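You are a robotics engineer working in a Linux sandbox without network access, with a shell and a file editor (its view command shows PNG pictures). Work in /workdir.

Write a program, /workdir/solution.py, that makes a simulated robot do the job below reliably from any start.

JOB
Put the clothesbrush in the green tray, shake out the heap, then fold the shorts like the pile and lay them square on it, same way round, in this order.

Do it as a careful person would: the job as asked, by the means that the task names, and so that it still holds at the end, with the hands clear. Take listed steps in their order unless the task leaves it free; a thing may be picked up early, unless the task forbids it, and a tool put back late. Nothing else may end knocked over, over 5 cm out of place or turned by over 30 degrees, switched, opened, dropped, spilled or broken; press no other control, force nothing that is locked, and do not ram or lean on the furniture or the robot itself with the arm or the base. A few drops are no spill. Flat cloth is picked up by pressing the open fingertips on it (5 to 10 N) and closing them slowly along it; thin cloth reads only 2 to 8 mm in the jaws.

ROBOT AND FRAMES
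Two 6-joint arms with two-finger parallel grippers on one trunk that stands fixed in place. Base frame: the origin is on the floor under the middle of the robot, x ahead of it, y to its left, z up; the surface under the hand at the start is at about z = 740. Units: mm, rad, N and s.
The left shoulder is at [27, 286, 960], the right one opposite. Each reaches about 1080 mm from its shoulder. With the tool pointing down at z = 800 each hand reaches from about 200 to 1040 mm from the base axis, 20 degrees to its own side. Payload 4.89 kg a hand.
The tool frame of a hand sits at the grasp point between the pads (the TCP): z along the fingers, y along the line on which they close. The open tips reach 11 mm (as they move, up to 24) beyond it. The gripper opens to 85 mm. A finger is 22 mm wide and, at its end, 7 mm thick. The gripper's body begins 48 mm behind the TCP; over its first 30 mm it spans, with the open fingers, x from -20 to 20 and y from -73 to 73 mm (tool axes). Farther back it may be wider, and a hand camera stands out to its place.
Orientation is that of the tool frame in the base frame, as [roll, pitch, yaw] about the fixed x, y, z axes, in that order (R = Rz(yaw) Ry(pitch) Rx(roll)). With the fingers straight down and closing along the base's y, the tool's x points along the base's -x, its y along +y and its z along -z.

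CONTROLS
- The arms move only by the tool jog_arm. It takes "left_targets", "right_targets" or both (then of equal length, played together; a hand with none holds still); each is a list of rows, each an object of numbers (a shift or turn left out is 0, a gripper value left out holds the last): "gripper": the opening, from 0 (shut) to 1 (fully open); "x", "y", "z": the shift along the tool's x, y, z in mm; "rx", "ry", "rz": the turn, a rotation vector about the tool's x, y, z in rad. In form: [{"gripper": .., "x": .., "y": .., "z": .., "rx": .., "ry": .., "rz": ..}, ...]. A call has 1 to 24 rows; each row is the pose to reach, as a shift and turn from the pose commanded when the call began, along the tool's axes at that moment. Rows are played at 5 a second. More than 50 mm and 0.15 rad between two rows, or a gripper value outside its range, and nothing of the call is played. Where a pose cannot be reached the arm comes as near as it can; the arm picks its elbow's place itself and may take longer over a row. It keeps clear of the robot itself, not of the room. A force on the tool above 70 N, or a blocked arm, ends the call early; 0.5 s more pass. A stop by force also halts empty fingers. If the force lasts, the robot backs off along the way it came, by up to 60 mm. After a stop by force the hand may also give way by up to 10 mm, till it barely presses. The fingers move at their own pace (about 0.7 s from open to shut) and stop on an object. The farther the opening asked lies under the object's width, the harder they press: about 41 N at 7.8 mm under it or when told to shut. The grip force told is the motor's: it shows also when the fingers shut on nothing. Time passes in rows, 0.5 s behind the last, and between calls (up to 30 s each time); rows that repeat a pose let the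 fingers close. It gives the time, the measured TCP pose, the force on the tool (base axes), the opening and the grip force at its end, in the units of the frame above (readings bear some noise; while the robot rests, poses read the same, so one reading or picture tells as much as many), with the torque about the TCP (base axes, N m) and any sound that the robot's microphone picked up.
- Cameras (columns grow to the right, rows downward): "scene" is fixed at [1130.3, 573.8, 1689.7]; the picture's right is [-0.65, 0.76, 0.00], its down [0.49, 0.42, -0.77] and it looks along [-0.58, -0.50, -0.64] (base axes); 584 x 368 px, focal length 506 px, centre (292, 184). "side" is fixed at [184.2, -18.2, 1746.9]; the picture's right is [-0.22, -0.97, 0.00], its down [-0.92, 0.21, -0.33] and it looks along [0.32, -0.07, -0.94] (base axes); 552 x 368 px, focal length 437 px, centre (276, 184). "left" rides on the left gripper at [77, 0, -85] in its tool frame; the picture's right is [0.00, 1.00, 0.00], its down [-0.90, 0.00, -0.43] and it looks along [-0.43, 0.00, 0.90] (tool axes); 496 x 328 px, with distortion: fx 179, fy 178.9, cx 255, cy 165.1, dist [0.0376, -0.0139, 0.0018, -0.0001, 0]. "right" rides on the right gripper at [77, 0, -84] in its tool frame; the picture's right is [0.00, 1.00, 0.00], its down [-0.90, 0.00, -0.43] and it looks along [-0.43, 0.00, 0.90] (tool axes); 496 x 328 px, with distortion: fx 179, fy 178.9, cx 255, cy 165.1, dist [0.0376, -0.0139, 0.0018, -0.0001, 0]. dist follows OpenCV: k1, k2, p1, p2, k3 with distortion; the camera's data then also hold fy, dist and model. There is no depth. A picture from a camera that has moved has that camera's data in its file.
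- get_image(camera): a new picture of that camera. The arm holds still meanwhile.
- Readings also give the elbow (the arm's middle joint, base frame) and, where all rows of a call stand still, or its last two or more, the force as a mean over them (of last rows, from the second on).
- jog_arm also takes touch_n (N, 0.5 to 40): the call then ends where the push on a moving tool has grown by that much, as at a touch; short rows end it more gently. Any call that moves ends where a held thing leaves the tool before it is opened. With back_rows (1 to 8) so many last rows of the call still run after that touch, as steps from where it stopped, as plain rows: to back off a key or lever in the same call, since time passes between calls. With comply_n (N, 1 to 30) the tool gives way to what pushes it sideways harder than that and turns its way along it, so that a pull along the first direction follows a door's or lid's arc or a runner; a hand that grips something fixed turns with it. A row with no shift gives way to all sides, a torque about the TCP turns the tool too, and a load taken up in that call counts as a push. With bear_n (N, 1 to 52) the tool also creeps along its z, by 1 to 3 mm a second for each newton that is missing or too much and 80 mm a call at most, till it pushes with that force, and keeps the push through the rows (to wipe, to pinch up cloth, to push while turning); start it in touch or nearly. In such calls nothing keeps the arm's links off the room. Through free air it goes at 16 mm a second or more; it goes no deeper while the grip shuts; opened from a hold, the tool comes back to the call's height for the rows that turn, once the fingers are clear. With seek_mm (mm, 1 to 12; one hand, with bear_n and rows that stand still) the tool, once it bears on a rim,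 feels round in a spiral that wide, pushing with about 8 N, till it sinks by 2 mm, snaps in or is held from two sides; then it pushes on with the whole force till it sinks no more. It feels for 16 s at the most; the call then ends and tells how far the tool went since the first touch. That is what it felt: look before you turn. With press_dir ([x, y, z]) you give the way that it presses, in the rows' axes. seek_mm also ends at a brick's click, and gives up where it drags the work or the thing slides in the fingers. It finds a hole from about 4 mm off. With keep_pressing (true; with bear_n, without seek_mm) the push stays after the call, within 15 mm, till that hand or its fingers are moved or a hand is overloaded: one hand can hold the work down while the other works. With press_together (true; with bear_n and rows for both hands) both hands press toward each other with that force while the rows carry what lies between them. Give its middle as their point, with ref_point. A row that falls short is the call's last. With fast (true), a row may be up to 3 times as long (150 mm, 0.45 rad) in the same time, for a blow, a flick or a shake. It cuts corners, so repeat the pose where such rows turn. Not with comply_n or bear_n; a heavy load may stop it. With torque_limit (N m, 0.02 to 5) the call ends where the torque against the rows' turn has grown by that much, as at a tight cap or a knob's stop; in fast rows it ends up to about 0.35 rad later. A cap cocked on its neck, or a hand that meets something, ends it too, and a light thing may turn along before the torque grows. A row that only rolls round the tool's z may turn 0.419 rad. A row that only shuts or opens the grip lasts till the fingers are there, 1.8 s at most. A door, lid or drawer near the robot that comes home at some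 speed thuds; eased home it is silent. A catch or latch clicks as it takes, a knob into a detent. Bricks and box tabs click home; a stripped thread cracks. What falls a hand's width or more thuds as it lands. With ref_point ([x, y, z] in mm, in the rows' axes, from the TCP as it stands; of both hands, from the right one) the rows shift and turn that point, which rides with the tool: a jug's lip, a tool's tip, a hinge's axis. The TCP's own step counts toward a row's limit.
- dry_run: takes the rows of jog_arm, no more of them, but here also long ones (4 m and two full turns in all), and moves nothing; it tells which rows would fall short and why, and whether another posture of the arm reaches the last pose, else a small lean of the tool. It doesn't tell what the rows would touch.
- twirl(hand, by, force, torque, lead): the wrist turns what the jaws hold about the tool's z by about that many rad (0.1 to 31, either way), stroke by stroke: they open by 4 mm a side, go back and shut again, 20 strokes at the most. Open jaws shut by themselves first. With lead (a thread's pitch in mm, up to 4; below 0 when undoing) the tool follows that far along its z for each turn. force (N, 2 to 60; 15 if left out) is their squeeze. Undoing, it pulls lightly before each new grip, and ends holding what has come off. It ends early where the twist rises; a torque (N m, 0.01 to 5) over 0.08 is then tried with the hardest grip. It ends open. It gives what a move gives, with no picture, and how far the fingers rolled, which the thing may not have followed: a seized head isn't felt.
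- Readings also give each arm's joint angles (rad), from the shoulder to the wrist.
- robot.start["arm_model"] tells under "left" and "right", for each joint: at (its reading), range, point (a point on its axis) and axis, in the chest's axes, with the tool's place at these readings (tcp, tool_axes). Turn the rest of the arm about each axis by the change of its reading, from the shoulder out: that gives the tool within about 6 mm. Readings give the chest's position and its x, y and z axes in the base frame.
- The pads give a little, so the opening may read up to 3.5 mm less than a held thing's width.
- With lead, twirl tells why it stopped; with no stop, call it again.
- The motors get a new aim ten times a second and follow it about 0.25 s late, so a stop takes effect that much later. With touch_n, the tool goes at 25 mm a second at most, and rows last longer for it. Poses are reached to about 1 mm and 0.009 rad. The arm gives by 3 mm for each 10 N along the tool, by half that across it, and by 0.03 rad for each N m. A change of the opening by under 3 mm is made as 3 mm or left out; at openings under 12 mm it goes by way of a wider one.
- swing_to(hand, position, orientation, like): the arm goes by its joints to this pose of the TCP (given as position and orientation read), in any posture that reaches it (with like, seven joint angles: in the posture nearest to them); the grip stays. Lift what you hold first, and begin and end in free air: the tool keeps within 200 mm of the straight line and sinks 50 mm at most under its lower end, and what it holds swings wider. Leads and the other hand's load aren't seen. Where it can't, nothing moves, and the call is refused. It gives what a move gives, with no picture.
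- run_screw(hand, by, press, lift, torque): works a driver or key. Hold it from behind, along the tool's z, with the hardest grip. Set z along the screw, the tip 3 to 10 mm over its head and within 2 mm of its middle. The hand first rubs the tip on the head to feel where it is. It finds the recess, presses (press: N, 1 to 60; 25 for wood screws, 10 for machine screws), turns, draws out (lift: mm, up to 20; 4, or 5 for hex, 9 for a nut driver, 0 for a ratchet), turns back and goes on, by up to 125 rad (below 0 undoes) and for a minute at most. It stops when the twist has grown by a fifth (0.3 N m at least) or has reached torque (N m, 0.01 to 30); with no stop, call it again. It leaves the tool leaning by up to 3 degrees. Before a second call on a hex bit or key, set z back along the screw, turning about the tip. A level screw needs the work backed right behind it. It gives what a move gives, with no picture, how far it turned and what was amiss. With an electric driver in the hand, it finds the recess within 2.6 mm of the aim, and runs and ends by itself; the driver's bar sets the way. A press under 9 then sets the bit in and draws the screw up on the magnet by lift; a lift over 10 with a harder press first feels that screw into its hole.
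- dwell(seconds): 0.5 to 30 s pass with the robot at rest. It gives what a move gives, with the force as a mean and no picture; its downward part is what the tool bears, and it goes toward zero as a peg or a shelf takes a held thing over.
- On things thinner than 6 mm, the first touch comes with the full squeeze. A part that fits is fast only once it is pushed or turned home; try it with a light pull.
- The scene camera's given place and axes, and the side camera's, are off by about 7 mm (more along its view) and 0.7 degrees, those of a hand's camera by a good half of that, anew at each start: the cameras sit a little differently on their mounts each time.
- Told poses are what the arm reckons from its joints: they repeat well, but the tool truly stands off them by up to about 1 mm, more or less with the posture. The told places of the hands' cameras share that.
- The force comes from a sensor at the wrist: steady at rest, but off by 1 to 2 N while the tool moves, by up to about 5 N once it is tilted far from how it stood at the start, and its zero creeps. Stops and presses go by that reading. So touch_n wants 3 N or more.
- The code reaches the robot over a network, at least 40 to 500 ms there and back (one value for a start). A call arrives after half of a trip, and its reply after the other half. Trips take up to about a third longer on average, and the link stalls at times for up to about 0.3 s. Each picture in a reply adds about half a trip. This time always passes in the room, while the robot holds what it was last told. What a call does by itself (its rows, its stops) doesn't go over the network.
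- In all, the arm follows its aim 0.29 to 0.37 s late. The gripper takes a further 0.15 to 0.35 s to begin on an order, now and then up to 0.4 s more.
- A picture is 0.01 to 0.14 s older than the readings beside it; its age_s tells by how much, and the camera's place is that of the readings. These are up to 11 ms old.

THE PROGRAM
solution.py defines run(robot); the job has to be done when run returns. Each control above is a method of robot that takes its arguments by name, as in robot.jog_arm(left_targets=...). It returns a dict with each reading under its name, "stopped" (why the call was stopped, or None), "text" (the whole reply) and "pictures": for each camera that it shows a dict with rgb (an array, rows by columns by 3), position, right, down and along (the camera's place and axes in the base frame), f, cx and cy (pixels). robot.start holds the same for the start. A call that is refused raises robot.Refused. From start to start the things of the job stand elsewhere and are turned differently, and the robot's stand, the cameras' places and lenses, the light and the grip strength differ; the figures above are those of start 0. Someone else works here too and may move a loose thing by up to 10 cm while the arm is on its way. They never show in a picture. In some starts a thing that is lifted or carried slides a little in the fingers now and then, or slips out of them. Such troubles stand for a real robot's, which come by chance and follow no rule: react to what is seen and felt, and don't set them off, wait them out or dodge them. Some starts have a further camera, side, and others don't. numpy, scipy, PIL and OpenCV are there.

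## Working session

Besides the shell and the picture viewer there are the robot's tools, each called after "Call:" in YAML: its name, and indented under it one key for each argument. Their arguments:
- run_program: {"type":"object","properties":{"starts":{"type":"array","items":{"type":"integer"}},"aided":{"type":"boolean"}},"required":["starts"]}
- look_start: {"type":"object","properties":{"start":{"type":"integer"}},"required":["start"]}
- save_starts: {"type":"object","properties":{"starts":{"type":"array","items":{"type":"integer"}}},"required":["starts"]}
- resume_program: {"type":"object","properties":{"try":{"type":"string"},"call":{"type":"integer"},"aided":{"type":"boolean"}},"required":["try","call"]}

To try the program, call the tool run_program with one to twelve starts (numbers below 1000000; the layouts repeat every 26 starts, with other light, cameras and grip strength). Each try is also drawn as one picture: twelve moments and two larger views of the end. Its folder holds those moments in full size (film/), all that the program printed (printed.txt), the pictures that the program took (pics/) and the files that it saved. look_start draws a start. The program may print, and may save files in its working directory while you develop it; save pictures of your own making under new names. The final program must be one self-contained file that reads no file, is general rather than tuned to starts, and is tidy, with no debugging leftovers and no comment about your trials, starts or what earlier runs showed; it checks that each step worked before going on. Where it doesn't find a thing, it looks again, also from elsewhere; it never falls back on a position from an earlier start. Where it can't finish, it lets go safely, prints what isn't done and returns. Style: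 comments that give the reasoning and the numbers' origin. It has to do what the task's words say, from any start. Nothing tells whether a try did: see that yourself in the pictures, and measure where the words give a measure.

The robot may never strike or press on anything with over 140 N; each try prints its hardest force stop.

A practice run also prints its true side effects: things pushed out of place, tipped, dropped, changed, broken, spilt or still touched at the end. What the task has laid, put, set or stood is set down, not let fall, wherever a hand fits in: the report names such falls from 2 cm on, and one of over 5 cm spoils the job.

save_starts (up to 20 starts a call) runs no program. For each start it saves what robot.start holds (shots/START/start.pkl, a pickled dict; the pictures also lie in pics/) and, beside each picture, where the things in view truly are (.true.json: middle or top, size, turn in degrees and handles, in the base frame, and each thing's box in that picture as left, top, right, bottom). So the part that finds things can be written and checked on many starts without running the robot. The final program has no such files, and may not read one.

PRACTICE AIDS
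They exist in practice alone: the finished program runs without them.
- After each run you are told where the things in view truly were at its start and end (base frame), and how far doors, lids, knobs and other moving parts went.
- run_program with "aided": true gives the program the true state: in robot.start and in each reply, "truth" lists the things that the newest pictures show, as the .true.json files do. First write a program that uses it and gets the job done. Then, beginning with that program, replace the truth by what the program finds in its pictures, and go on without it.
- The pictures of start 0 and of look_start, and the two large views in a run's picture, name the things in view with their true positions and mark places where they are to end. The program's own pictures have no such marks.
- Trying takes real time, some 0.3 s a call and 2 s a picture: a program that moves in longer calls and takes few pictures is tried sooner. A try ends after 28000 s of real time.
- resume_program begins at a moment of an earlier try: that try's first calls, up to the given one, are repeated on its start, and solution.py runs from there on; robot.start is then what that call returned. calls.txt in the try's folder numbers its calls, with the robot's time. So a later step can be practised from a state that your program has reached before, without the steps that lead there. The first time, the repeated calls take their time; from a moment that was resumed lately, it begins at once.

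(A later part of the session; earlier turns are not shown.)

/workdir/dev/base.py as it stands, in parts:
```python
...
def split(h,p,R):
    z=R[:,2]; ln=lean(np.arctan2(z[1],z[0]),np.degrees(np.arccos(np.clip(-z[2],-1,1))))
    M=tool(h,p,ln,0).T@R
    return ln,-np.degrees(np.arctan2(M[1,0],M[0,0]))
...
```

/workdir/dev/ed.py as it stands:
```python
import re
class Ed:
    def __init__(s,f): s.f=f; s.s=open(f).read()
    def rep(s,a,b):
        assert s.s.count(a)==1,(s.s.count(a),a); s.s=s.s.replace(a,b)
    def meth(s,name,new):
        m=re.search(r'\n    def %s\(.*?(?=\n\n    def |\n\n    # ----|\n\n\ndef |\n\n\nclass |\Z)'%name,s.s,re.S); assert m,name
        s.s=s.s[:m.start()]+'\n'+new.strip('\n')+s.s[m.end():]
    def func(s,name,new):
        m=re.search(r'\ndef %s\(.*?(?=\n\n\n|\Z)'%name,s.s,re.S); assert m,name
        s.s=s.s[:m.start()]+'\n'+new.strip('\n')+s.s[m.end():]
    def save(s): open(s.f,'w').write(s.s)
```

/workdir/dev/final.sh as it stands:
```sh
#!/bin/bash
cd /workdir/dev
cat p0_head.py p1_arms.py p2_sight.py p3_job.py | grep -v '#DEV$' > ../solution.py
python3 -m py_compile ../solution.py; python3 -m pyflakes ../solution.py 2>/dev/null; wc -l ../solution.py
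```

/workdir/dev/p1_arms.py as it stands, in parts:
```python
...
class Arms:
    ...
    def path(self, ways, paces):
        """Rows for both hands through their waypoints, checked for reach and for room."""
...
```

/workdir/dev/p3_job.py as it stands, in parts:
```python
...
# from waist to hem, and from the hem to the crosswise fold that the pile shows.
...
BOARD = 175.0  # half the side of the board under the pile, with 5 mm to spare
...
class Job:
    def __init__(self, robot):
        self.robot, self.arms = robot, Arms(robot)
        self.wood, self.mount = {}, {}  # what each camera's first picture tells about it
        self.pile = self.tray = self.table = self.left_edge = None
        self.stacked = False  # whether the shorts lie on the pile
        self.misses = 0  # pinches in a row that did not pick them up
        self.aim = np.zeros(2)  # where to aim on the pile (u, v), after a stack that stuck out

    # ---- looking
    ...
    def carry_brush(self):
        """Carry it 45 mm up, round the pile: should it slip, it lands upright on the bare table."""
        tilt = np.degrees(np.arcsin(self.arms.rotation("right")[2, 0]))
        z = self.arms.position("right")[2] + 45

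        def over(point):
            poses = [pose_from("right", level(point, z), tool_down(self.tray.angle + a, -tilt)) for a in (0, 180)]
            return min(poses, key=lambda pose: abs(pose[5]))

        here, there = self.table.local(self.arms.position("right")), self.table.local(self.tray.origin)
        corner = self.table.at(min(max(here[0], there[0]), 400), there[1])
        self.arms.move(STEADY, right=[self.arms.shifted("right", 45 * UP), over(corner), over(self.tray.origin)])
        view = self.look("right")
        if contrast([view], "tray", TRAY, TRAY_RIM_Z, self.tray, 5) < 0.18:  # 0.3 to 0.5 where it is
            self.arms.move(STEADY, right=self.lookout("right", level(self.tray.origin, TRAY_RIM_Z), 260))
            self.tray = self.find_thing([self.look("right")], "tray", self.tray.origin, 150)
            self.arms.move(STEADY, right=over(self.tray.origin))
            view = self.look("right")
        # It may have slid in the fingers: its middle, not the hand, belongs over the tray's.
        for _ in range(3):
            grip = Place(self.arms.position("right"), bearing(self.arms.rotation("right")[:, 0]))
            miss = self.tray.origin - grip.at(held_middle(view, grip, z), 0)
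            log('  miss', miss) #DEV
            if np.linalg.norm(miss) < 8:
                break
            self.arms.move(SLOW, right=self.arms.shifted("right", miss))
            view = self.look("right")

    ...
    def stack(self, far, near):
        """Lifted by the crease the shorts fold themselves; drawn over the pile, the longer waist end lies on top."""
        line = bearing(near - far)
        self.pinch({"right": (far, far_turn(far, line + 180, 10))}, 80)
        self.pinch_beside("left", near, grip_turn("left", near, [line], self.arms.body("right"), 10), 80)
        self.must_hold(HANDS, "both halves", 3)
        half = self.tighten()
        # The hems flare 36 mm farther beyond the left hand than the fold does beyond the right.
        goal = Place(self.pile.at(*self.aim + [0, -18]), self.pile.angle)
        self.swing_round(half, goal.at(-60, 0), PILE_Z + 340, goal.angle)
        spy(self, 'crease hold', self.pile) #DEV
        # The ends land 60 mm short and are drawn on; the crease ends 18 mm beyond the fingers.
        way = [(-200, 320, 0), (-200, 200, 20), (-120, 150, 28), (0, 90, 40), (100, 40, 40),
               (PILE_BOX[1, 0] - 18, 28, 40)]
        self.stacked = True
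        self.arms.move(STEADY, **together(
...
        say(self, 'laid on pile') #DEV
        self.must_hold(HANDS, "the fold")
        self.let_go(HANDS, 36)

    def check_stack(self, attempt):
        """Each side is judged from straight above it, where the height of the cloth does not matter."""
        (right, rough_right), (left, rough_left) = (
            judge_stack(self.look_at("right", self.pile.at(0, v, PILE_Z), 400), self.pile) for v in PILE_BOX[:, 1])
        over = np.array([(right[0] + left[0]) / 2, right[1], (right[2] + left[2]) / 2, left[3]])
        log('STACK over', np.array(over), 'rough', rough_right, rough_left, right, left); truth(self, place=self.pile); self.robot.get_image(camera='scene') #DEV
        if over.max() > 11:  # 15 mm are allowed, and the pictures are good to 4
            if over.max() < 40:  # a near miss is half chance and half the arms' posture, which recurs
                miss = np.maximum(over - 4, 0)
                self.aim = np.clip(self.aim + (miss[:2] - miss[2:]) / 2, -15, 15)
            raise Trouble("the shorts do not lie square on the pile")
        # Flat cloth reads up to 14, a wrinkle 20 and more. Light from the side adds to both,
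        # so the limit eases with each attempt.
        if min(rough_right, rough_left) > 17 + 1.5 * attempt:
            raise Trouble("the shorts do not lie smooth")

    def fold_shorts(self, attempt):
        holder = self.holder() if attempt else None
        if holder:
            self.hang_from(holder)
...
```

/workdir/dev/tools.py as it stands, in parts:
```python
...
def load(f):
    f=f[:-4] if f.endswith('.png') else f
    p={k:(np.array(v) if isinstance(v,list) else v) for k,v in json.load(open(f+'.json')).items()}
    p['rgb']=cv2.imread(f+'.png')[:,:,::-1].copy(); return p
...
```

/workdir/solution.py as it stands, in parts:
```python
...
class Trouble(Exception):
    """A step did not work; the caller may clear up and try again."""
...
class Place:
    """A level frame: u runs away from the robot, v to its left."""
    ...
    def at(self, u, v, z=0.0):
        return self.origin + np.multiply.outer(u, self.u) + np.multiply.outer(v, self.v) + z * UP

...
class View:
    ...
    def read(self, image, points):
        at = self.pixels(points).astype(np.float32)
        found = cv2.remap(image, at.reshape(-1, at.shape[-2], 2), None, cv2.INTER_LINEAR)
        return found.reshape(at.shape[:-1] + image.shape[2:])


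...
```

View /workdir/v/b.png

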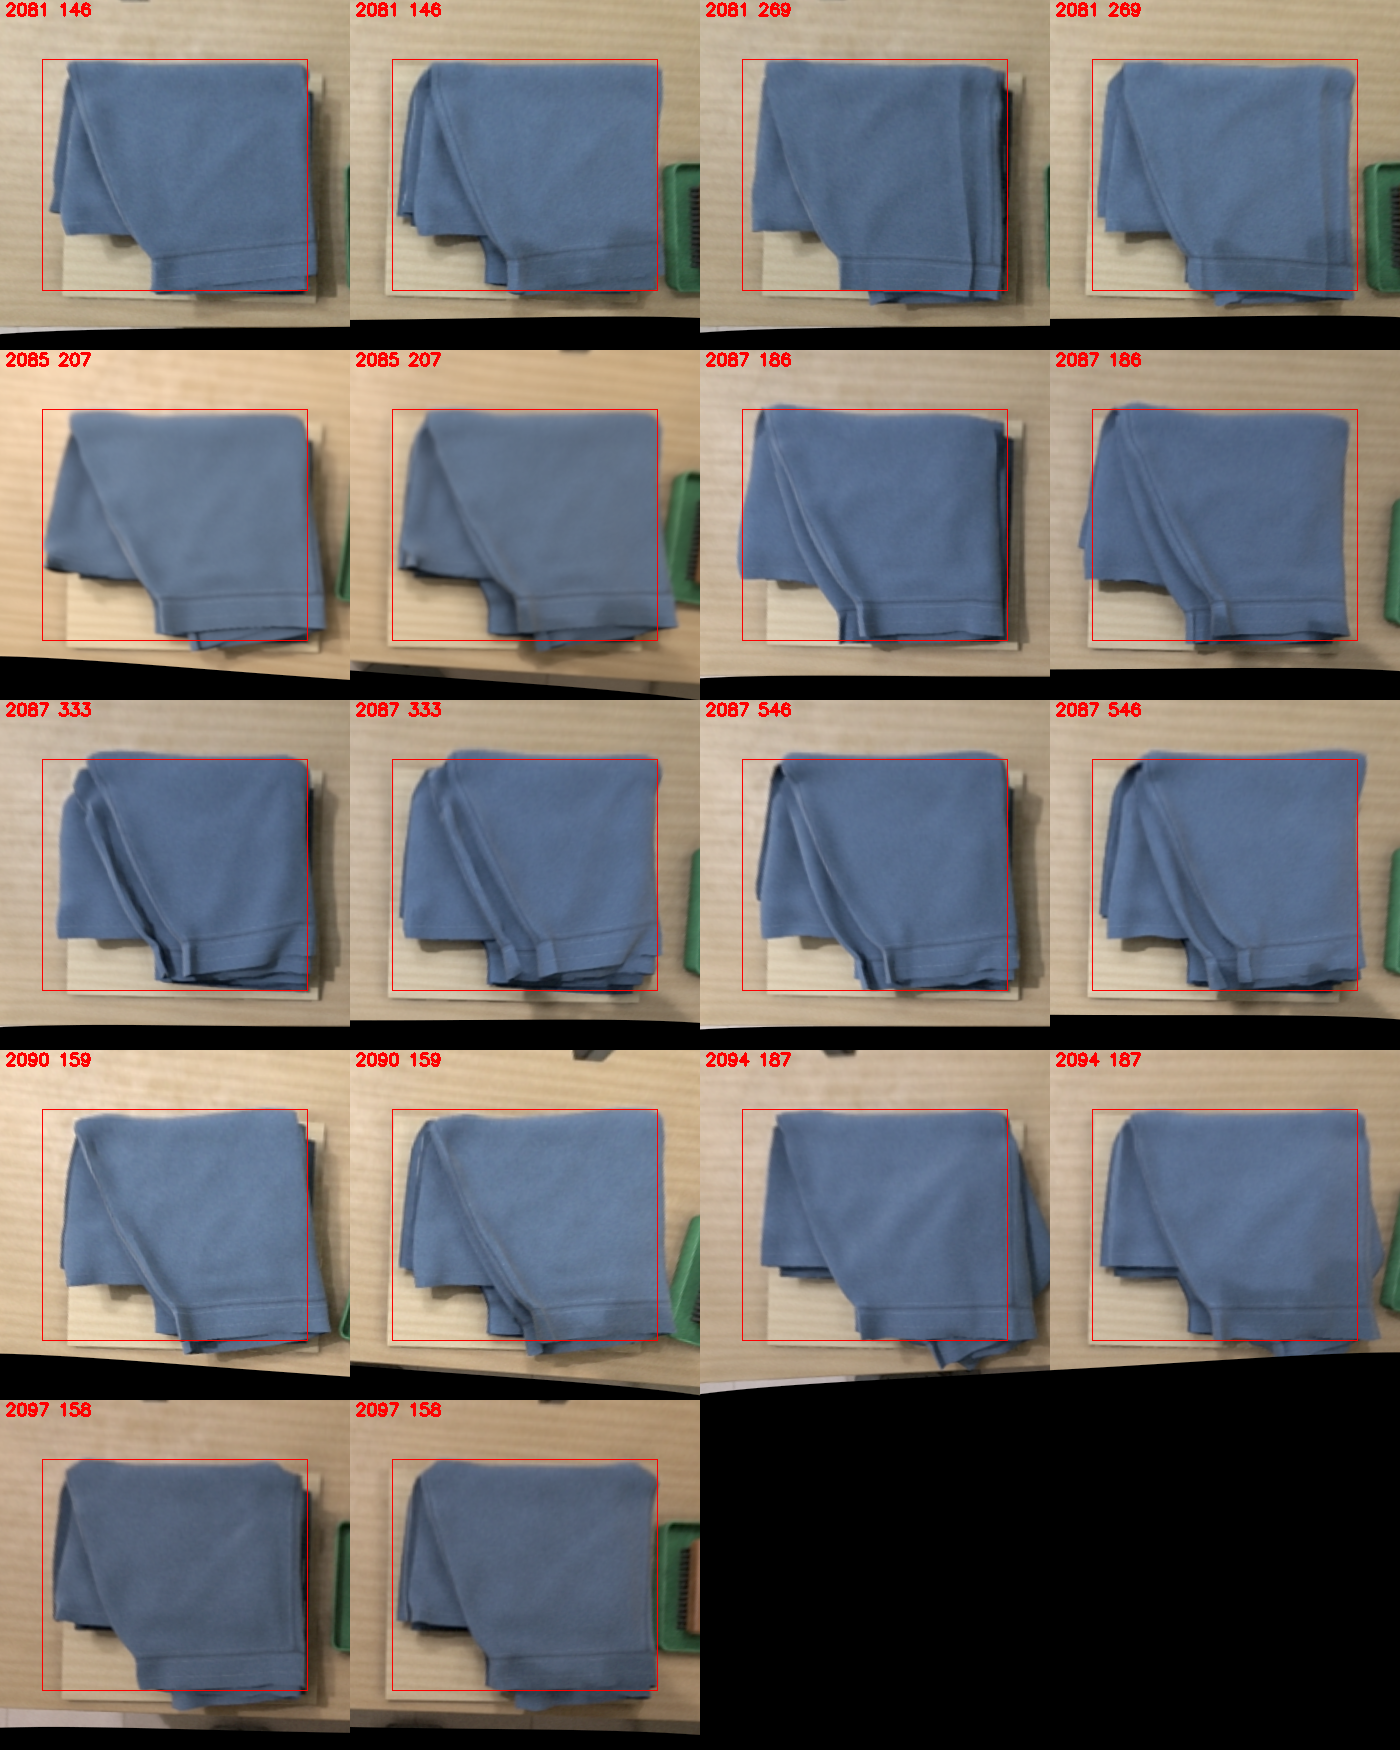

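View /workdir/v/a.png

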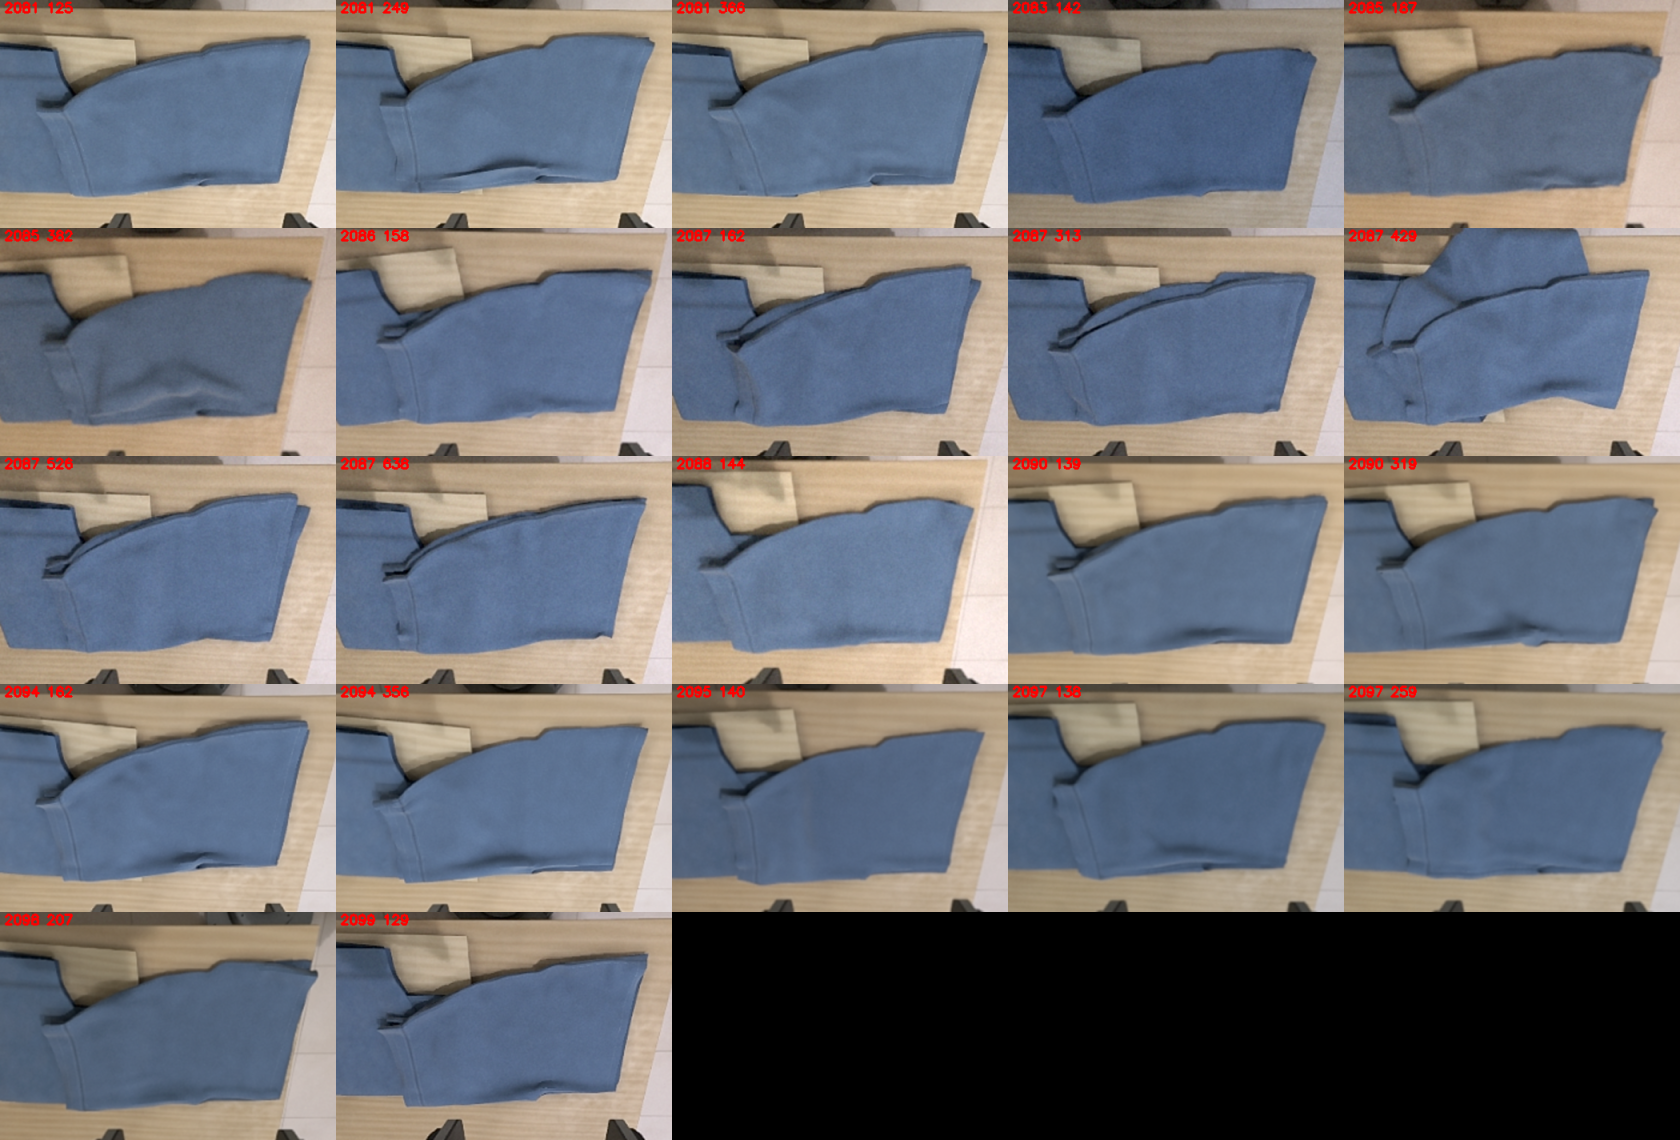

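```bash
cd /workdir/dev; cat > bt.py <<'E'
import sys,glob,os,json
# when does the left hand first look at the heap (end of the brush step), and the number of right-hand pictures till then
for d in sorted(glob.glob(f'../runs/{sys.argv[1]}_start*')):
    T={int(l.split()[0]):float(l.split()[1]) for l in open(d+'/calls.txt')}
    fs=sorted(glob.glob(d+'/pics/*_left.json'),key=lambda f:int(os.path.basename(f).split('_')[0]))[1:]
    S=[int(os.path.basename(f).split('_')[0]) for f in fs if json.load(open(f))['position'][2]>1380 and json.load(open(f))['along'][2]<-.8]
    H=[int(os.path.basename(f).split('_')[0]) for f in fs if 1225<json.load(open(f))['position'][2]<1290 and json.load(open(f))['along'][2]<-.6]
    print(d[-4:],'overlooks',[(n,T[n]) for n in S][:4],'heap looks',[(n,T[n]) for n in H][:7])
E
python3 bt.py 047; cat raw.py | head -20; ls ../runs/047_start2090/pics/*.png | head -24 | xargs -n1 basename | tr '\n' ' '
```

```text
2081 overlooks [(2, 1.9), (153, 295.0), (275, 539.9)] heap looks [(23, 42.1)]
2083 overlooks [(2, 2.1)] heap looks [(23, 45.7)]
2085 overlooks [(2, 2.1), (86, 147.9), (214, 391.9), (271, 504.6)] heap looks [(23, 52.6), (90, 150.0), (274, 506.5), (286, 520.0)]
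2086 overlooks [(2, 2.1), (18, 25.2), (34, 51.0)] heap looks [(58, 92.1)]
2087 overlooks [(2, 2.2), (17, 26.0), (192, 390.1), (339, 700.7)] heap looks [(45, 86.3), (436, 911.9)]
2088 overlooks [(2, 2.5)] heap looks [(25, 54.1)]
2090 overlooks [(2, 2.0), (18, 27.4), (165, 325.8), (223, 417.1)] heap looks [(39, 70.9), (226, 420.4)]
2094 overlooks [(2, 2.2), (193, 404.2), (204, 421.2)] heap looks [(24, 51.7)]
2095 overlooks [(2, 1.9)] heap looks [(23, 41.3)]
2097 overlooks [(2, 2.3), (33, 70.7), (164, 363.3)] heap looks [(23, 49.4), (37, 79.8)]
2098 overlooks [(2, 2.2), (108, 219.0)] heap looks [(24, 51.9), (112, 230.7)]
2099 overlooks [(2, 1.9)] heap looks [(23, 44.2)]
import sys,os,glob
from tools import *
# raw.py folder:num,num ... raw pictures by number
ims=[]
for a in sys.argv[1:]:
    n,ks=a.split(':'); r,s=n.split('_')
    for k in ks.split(','):
        f=glob.glob(f'../runs/{r}_start{s}/pics/{int(k):03d}_*.png')[0]; im=np.uint8(255*(cv2.imread(f)/255.)**.7)
        cv2.putText(im,n+' '+os.path.basename(f)[:-4],(5,15),0,.5,(0,0,255),1); ims.append(im)
sheet(ims,int(os.environ.get('C',3)),'../v/a.png',h=int(os.environ.get('H',280)))
000_left.png 000_right.png 000_scene.png 000_side.png 002_left.png 003_right.png 006_right.png 008_right.png 018_left.png 019_right.png 022_right.png 024_right.png 031_right.png 037_right.png 039_left.png 048_right.png 052_right.png 054_right.png 055_right.png 057_right.png 060_right.png 069_left.png 071_left.png 072_left.png 
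```

```bash
cd /workdir/dev; for s in 2086 2087 2090; do echo $s; head -40 ../runs/047_start$s/calls.txt | awk '{printf "%s:%s%s ",$1,$2,substr($4,1,1)}'; echo; ls ../runs/047_start$s/pics/*_right.png | head -13 | xargs -n1 basename | tr '\n' ' '; echo; done; C=4 H=260 python3 raw.py 047_2090:3,8,19,24 047_2086:3,7,19,35 047_2087:3,7,18,43 2>&1 | tail -1
```

```text
2086
1:1.9j 2:2.1g 3:2.4g 4:6.0j 5:6.1g 6:8.3j 7:8.4g 8:9.4j 9:12.4j 10:13.9j 11:15.9j 12:17.4j 13:18.8j 14:21.1j 15:21.2g 16:21.4g 17:25.1j 18:25.2g 19:28.1j 20:28.2g 21:29.3j 22:33.1j 23:34.8j 24:39.0j 25:40.5j 26:41.8j 27:43.8j 28:43.9g 29:44.1g 30:47.7j 31:47.8g 32:49.6j 33:49.7g 34:51.0j 35:51.1g 36:52.2j 37:55.1j 38:56.9j 39:59.2j 40:59.4g 
000_right.png 003_right.png 006_right.png 008_right.png 019_right.png 022_right.png 024_right.png 035_right.png 038_right.png 041_right.png 043_right.png 049_right.png 055_right.png 
2087
1:1.9j 2:2.2g 3:2.7g 4:6.5j 5:6.7g 6:9.4j 7:9.7g 8:10.9j 9:13.9j 10:15.6j 11:17.2j 12:18.7j 13:21.3j 14:21.6g 15:21.9g 16:25.8j 17:26.0g 18:28.6j 19:28.8g 20:30.0j 21:33.1j 22:35.0j 23:39.9j 24:40.1g 25:41.7j 26:42.0g 27:44.0j 28:44.2g 29:45.6j 30:45.8g 31:48.8j 32:50.4j 33:51.9j 34:53.7j 35:53.9g 36:56.2j 37:56.5g 38:59.0j 39:72.2j 40:73.9j 
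000_right.png 003_right.png 006_right.png 008_right.png 018_right.png 020_right.png 023_right.png 029_right.png 032_right.png 034_right.png 037_right.png 043_right.png 054_right.png 
2090
1:1.9j 2:2.0g 3:2.4g 4:6.3j 5:6.4g 6:8.8j 7:8.9g 8:10.0j 9:13.0j 10:14.6j 11:16.4j 12:18.0j 13:19.4j 14:22.5j 15:22.6g 16:22.8g 17:27.3j 18:27.4g 19:29.7j 20:29.9g 21:31.0j 22:34.0j 23:36.2j 24:41.2j 25:41.3g 26:44.0j 27:45.4j 28:46.8j 29:48.2j 30:48.3g 31:50.9j 32:51.0g 33:53.4j 34:60.8j 35:62.4j 36:66.0j 37:68.1j 38:68.2g 39:70.9j 40:73.8j 
000_right.png 003_right.png 006_right.png 008_right.png 019_right.png 022_right.png 024_right.png 031_right.png 037_right.png 048_right.png 052_right.png 054_right.png 055_right.png 
IndexError: list index out of range
```

```bash
cd /workdir/dev; C=4 H=260 python3 raw.py 047_2090:3,8,19,24 047_2086:8,24,35,41 047_2087:3,8,23,29 2>&1 | tail -1
```

```text
(no output)
```

View /workdir/v/a.png

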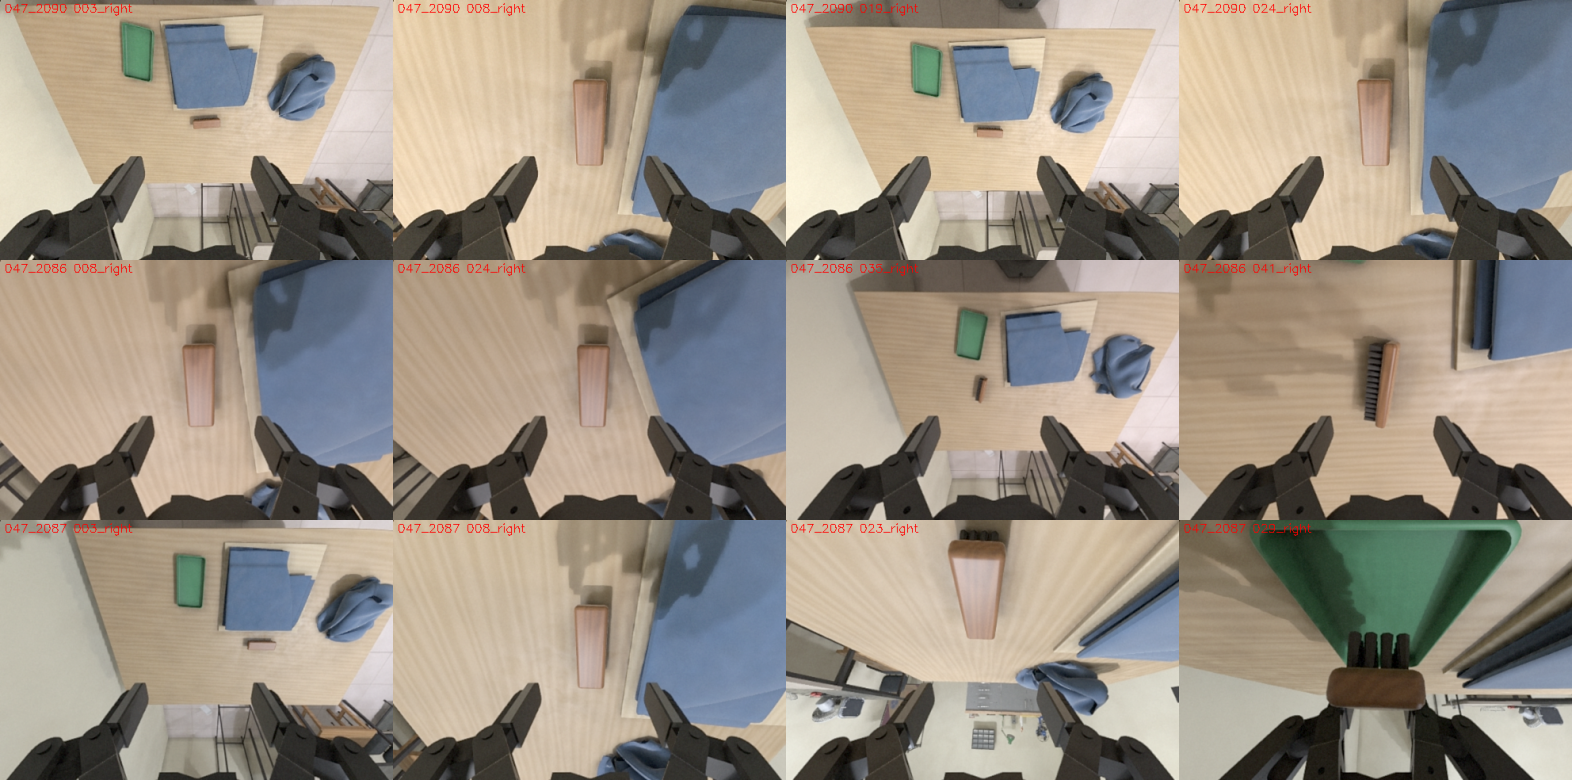

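```bash
cd /workdir/dev; cat > e9.py <<'E'
from ed import *
e=Ed('p3_job.py')
e.rep('475.0, 200.0','475.0, 203.0')
e.rep('''        self.aim = np.zeros(2)  # where to aim on the pile (u, v), after a stack that stuck out
''','')
e.rep('''        # The hems flare 36 mm farther beyond the left hand than the fold does beyond the right.
        goal = Place(self.pile.at(*self.aim + [0, -18]), self.pile.angle)
''','''        # The hems flare 30 mm farther beyond the left hand than the fold does beyond the right.
        goal = Place(self.pile.at(0, -15), self.pile.angle)
''')
e.rep('the crease ends 18 mm beyond the fingers','the crease ends 15 mm beyond the fingers')
e.rep('PILE_BOX[1, 0] - 18, 28, 40','PILE_BOX[1, 0] - 15, 28, 40')
e.rep('''            if over.max() < 40:  # a near miss is half chance and half the arms' posture, which recurs
                miss = np.maximum(over - 4, 0)
                self.aim = np.clip(self.aim + (miss[:2] - miss[2:]) / 2, -15, 15)
''','')
e.rep('''        # Flat cloth reads up to 14, a wrinkle 20 and more. Light from the side adds to both,
        # so the limit eases with each attempt.
        if min(rough_right, rough_left) > 17 + 1.5 * attempt:
            raise Trouble("the shorts do not lie smooth")
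''','''        # Flat cloth reads up to 14, a wrinkle 20 and more. Light from the side adds to both,
        # so the limit eases with each attempt.
        limit = 17 + 1.5 * attempt
        if min(rough_right, rough_left) > limit:
            raise Trouble("the shorts do not lie smooth")
        if rough_right > 3 * limit:  # the dark step of a whole fold, which only this side's view looks into
            raise Trouble("the shorts fall short of the pile's edge")
''')
e.rep('should it slip, it lands upright on the bare table.','should it slip, it falls little and on the bare table.')
e.save()
E
python3 e9.py; ./final.sh; python3 r47.py 046 x | sed 's/np.float64//g' | grep FINAL; (P=11 timeout 280 python3 fake.py > /tmp/f1.txt &  P=12 PA=4 timeout 280 python3 fake.py > /tmp/f2.txt; wait); cat /tmp/f1.txt /tmp/f2.txt | grep -v '^Done.$' | grep -v '\[\] $' | cut -c1-330 | head -20; cat /tmp/f1.txt /tmp/f2.txt | grep -c Done.; diff final_v2.txt ../solution.py
```

```text
1321 ../solution.py
1040 152 FINAL [(2.0), (7.0), (-2.0), (5.0)] [10, 11]
1042 288 FINAL [(5.0), (5.0), (0.0), (-1.0)] [22, 18]
1044 222 FINAL [(-1.0), (3.0), (11.0), (5.0)] [7, 13]
1047 248 FINAL [(1.0), (5.0), (11.0), (7.0)] [35, 29]
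1049 148 FINAL [(2.0), (3.0), (1.0), (1.0)] [8, 6]
1051 300 FINAL [(5.0), (3.0), (-9.0), (1.0)] [7, 7]
1053 172 FINAL [(2.0), (9.0), (1.0), (-7.0)] [7, 8]
1056 278 FINAL [(4.0), (1.0), (7.0), (1.0)] [16, 13]
1058 1026 FINAL [(-4.0), (11.0), (35.0), (-3.0)] [59, 57]
1064 154 FINAL [(2.0), (1.0), (0.0), (7.0)] [12, 6]
1065 149 FINAL [(0.0), (1.0), (6.0), (3.0)] [16, 11]
52
572c572
< WAIST, HEMS, LENGTH, HEM_LAYER = 380.0, 590.0, 475.0, 200.0
---
> WAIST, HEMS, LENGTH, HEM_LAYER = 380.0, 590.0, 475.0, 203.0
648d647
<         self.aim = np.zeros(2)  # where to aim on the pile (u, v), after a stack that stuck out
878c877
<         """Carry it 45 mm up, round the pile: should it slip, it lands upright on the bare table."""
---
>         """Carry it 45 mm up, round the pile: should it slip, it falls little and on the bare table."""
1236,1237c1235,1236
<         # The hems flare 36 mm farther beyond the left hand than the fold does beyond the right.
<         goal = Place(self.pile.at(*self.aim + [0, -18]), self.pile.angle)
---
>         # The hems flare 30 mm farther beyond the left hand than the fold does beyond the right.
>         goal = Place(self.pile.at(0, -15), self.pile.angle)
1239c1238
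<         # The ends land 60 mm short and are drawn on; the crease ends 18 mm beyond the fingers.
---
>         # The ends land 60 mm short and are drawn on; the crease ends 15 mm beyond the fingers.
1241c1240
<                (PILE_BOX[1, 0] - 18, 28, 40)]
---
>                (PILE_BOX[1, 0] - 15, 28, 40)]
1254,1256d1252
<             if over.max() < 40:  # a near miss is half chance and half the arms' posture, which recurs
<                 miss = np.maximum(over - 4, 0)
<                 self.aim = np.clip(self.aim + (miss[:2] - miss[2:]) / 2, -15, 15)
1260c1256,1257
<         if min(rough_right, rough_left) > 17 + 1.5 * attempt:
---
>         limit = 17 + 1.5 * attempt
>         if min(rough_right, rough_left) > limit:
1261a1259,1260
>         if rough_right > 3 * limit:  # the dark step of a whole fold, which only this side's view looks into
>             raise Trouble("the shorts fall short of the pile's edge")
```

```bash
cd /workdir; python3 - <<'E'
import ast,re
s=open('solution.py').read(); t=ast.parse(s)
names=[n.name for n in ast.walk(t) if isinstance(n,(ast.FunctionDef,ast.ClassDef))]
names+=[x.id for n in t.body if isinstance(n,ast.Assign) for tg in n.targets for x in ast.walk(tg) if isinstance(x,ast.Name)]
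print([n for n in names if len(re.findall(r'\b%s\b'%n,s))<2])
print(re.findall(r'.*\b(?:trial|run \d|start \d|debug|TODO|open\(|pickle|truth).*',s))
E
grep -n -B2 -A3 '^$' solution.py | awk 'NR<0'; awk 'length>120' solution.py; sed -n 1228,1262p solution.py; cp solution.py dev/final_v3.txt
```

```text
[]
[]
    def stack(self, far, near):
        """Lifted by the crease the shorts fold themselves; drawn over the pile, the longer waist end lies on top."""
        line = bearing(near - far)
        self.pinch({"right": (far, far_turn(far, line + 180, 10))}, 80)
        self.pinch_beside("left", near, grip_turn("left", near, [line], self.arms.body("right"), 10), 80)
        self.must_hold(HANDS, "both halves", 3)
        half = self.tighten()
        # The hems flare 30 mm farther beyond the left hand than the fold does beyond the right.
        goal = Place(self.pile.at(0, -15), self.pile.angle)
        self.swing_round(half, goal.at(-60, 0), PILE_Z + 340, goal.angle)
        # The ends land 60 mm short and are drawn on; the crease ends 15 mm beyond the fingers.
        way = [(-200, 320, 0), (-200, 200, 20), (-120, 150, 28), (0, 90, 40), (100, 40, 40),
               (PILE_BOX[1, 0] - 15, 28, 40)]
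        self.stacked = True
        self.arms.move(STEADY, **together(
            [pair(goal, u, PILE_Z + z, half, LEAN, trail, cameras=self.cameras()) for u, z, trail in way]))
        self.must_hold(HANDS, "the fold")
        self.let_go(HANDS, 36)

    def check_stack(self, attempt):
        """Each side is judged from straight above it, where the height of the cloth does not matter."""
        (right, rough_right), (left, rough_left) = (
            judge_stack(self.look_at("right", self.pile.at(0, v, PILE_Z), 400), self.pile) for v in PILE_BOX[:, 1])
        over = np.array([(right[0] + left[0]) / 2, right[1], (right[2] + left[2]) / 2, left[3]])
        if over.max() > 11:  # 15 mm are allowed, and the pictures are good to 4
            raise Trouble("the shorts do not lie square on the pile")
        # Flat cloth reads up to 14, a wrinkle 20 and more. Light from the side adds to both,
        # so the limit eases with each attempt.
        limit = 17 + 1.5 * attempt
        if min(rough_right, rough_left) > limit:
            raise Trouble("the shorts do not lie smooth")
        if rough_right > 3 * limit:  # the dark step of a whole fold, which only this side's view looks into
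            raise Trouble("the shorts fall short of the pile's edge")

    def fold_shorts(self, attempt):
```

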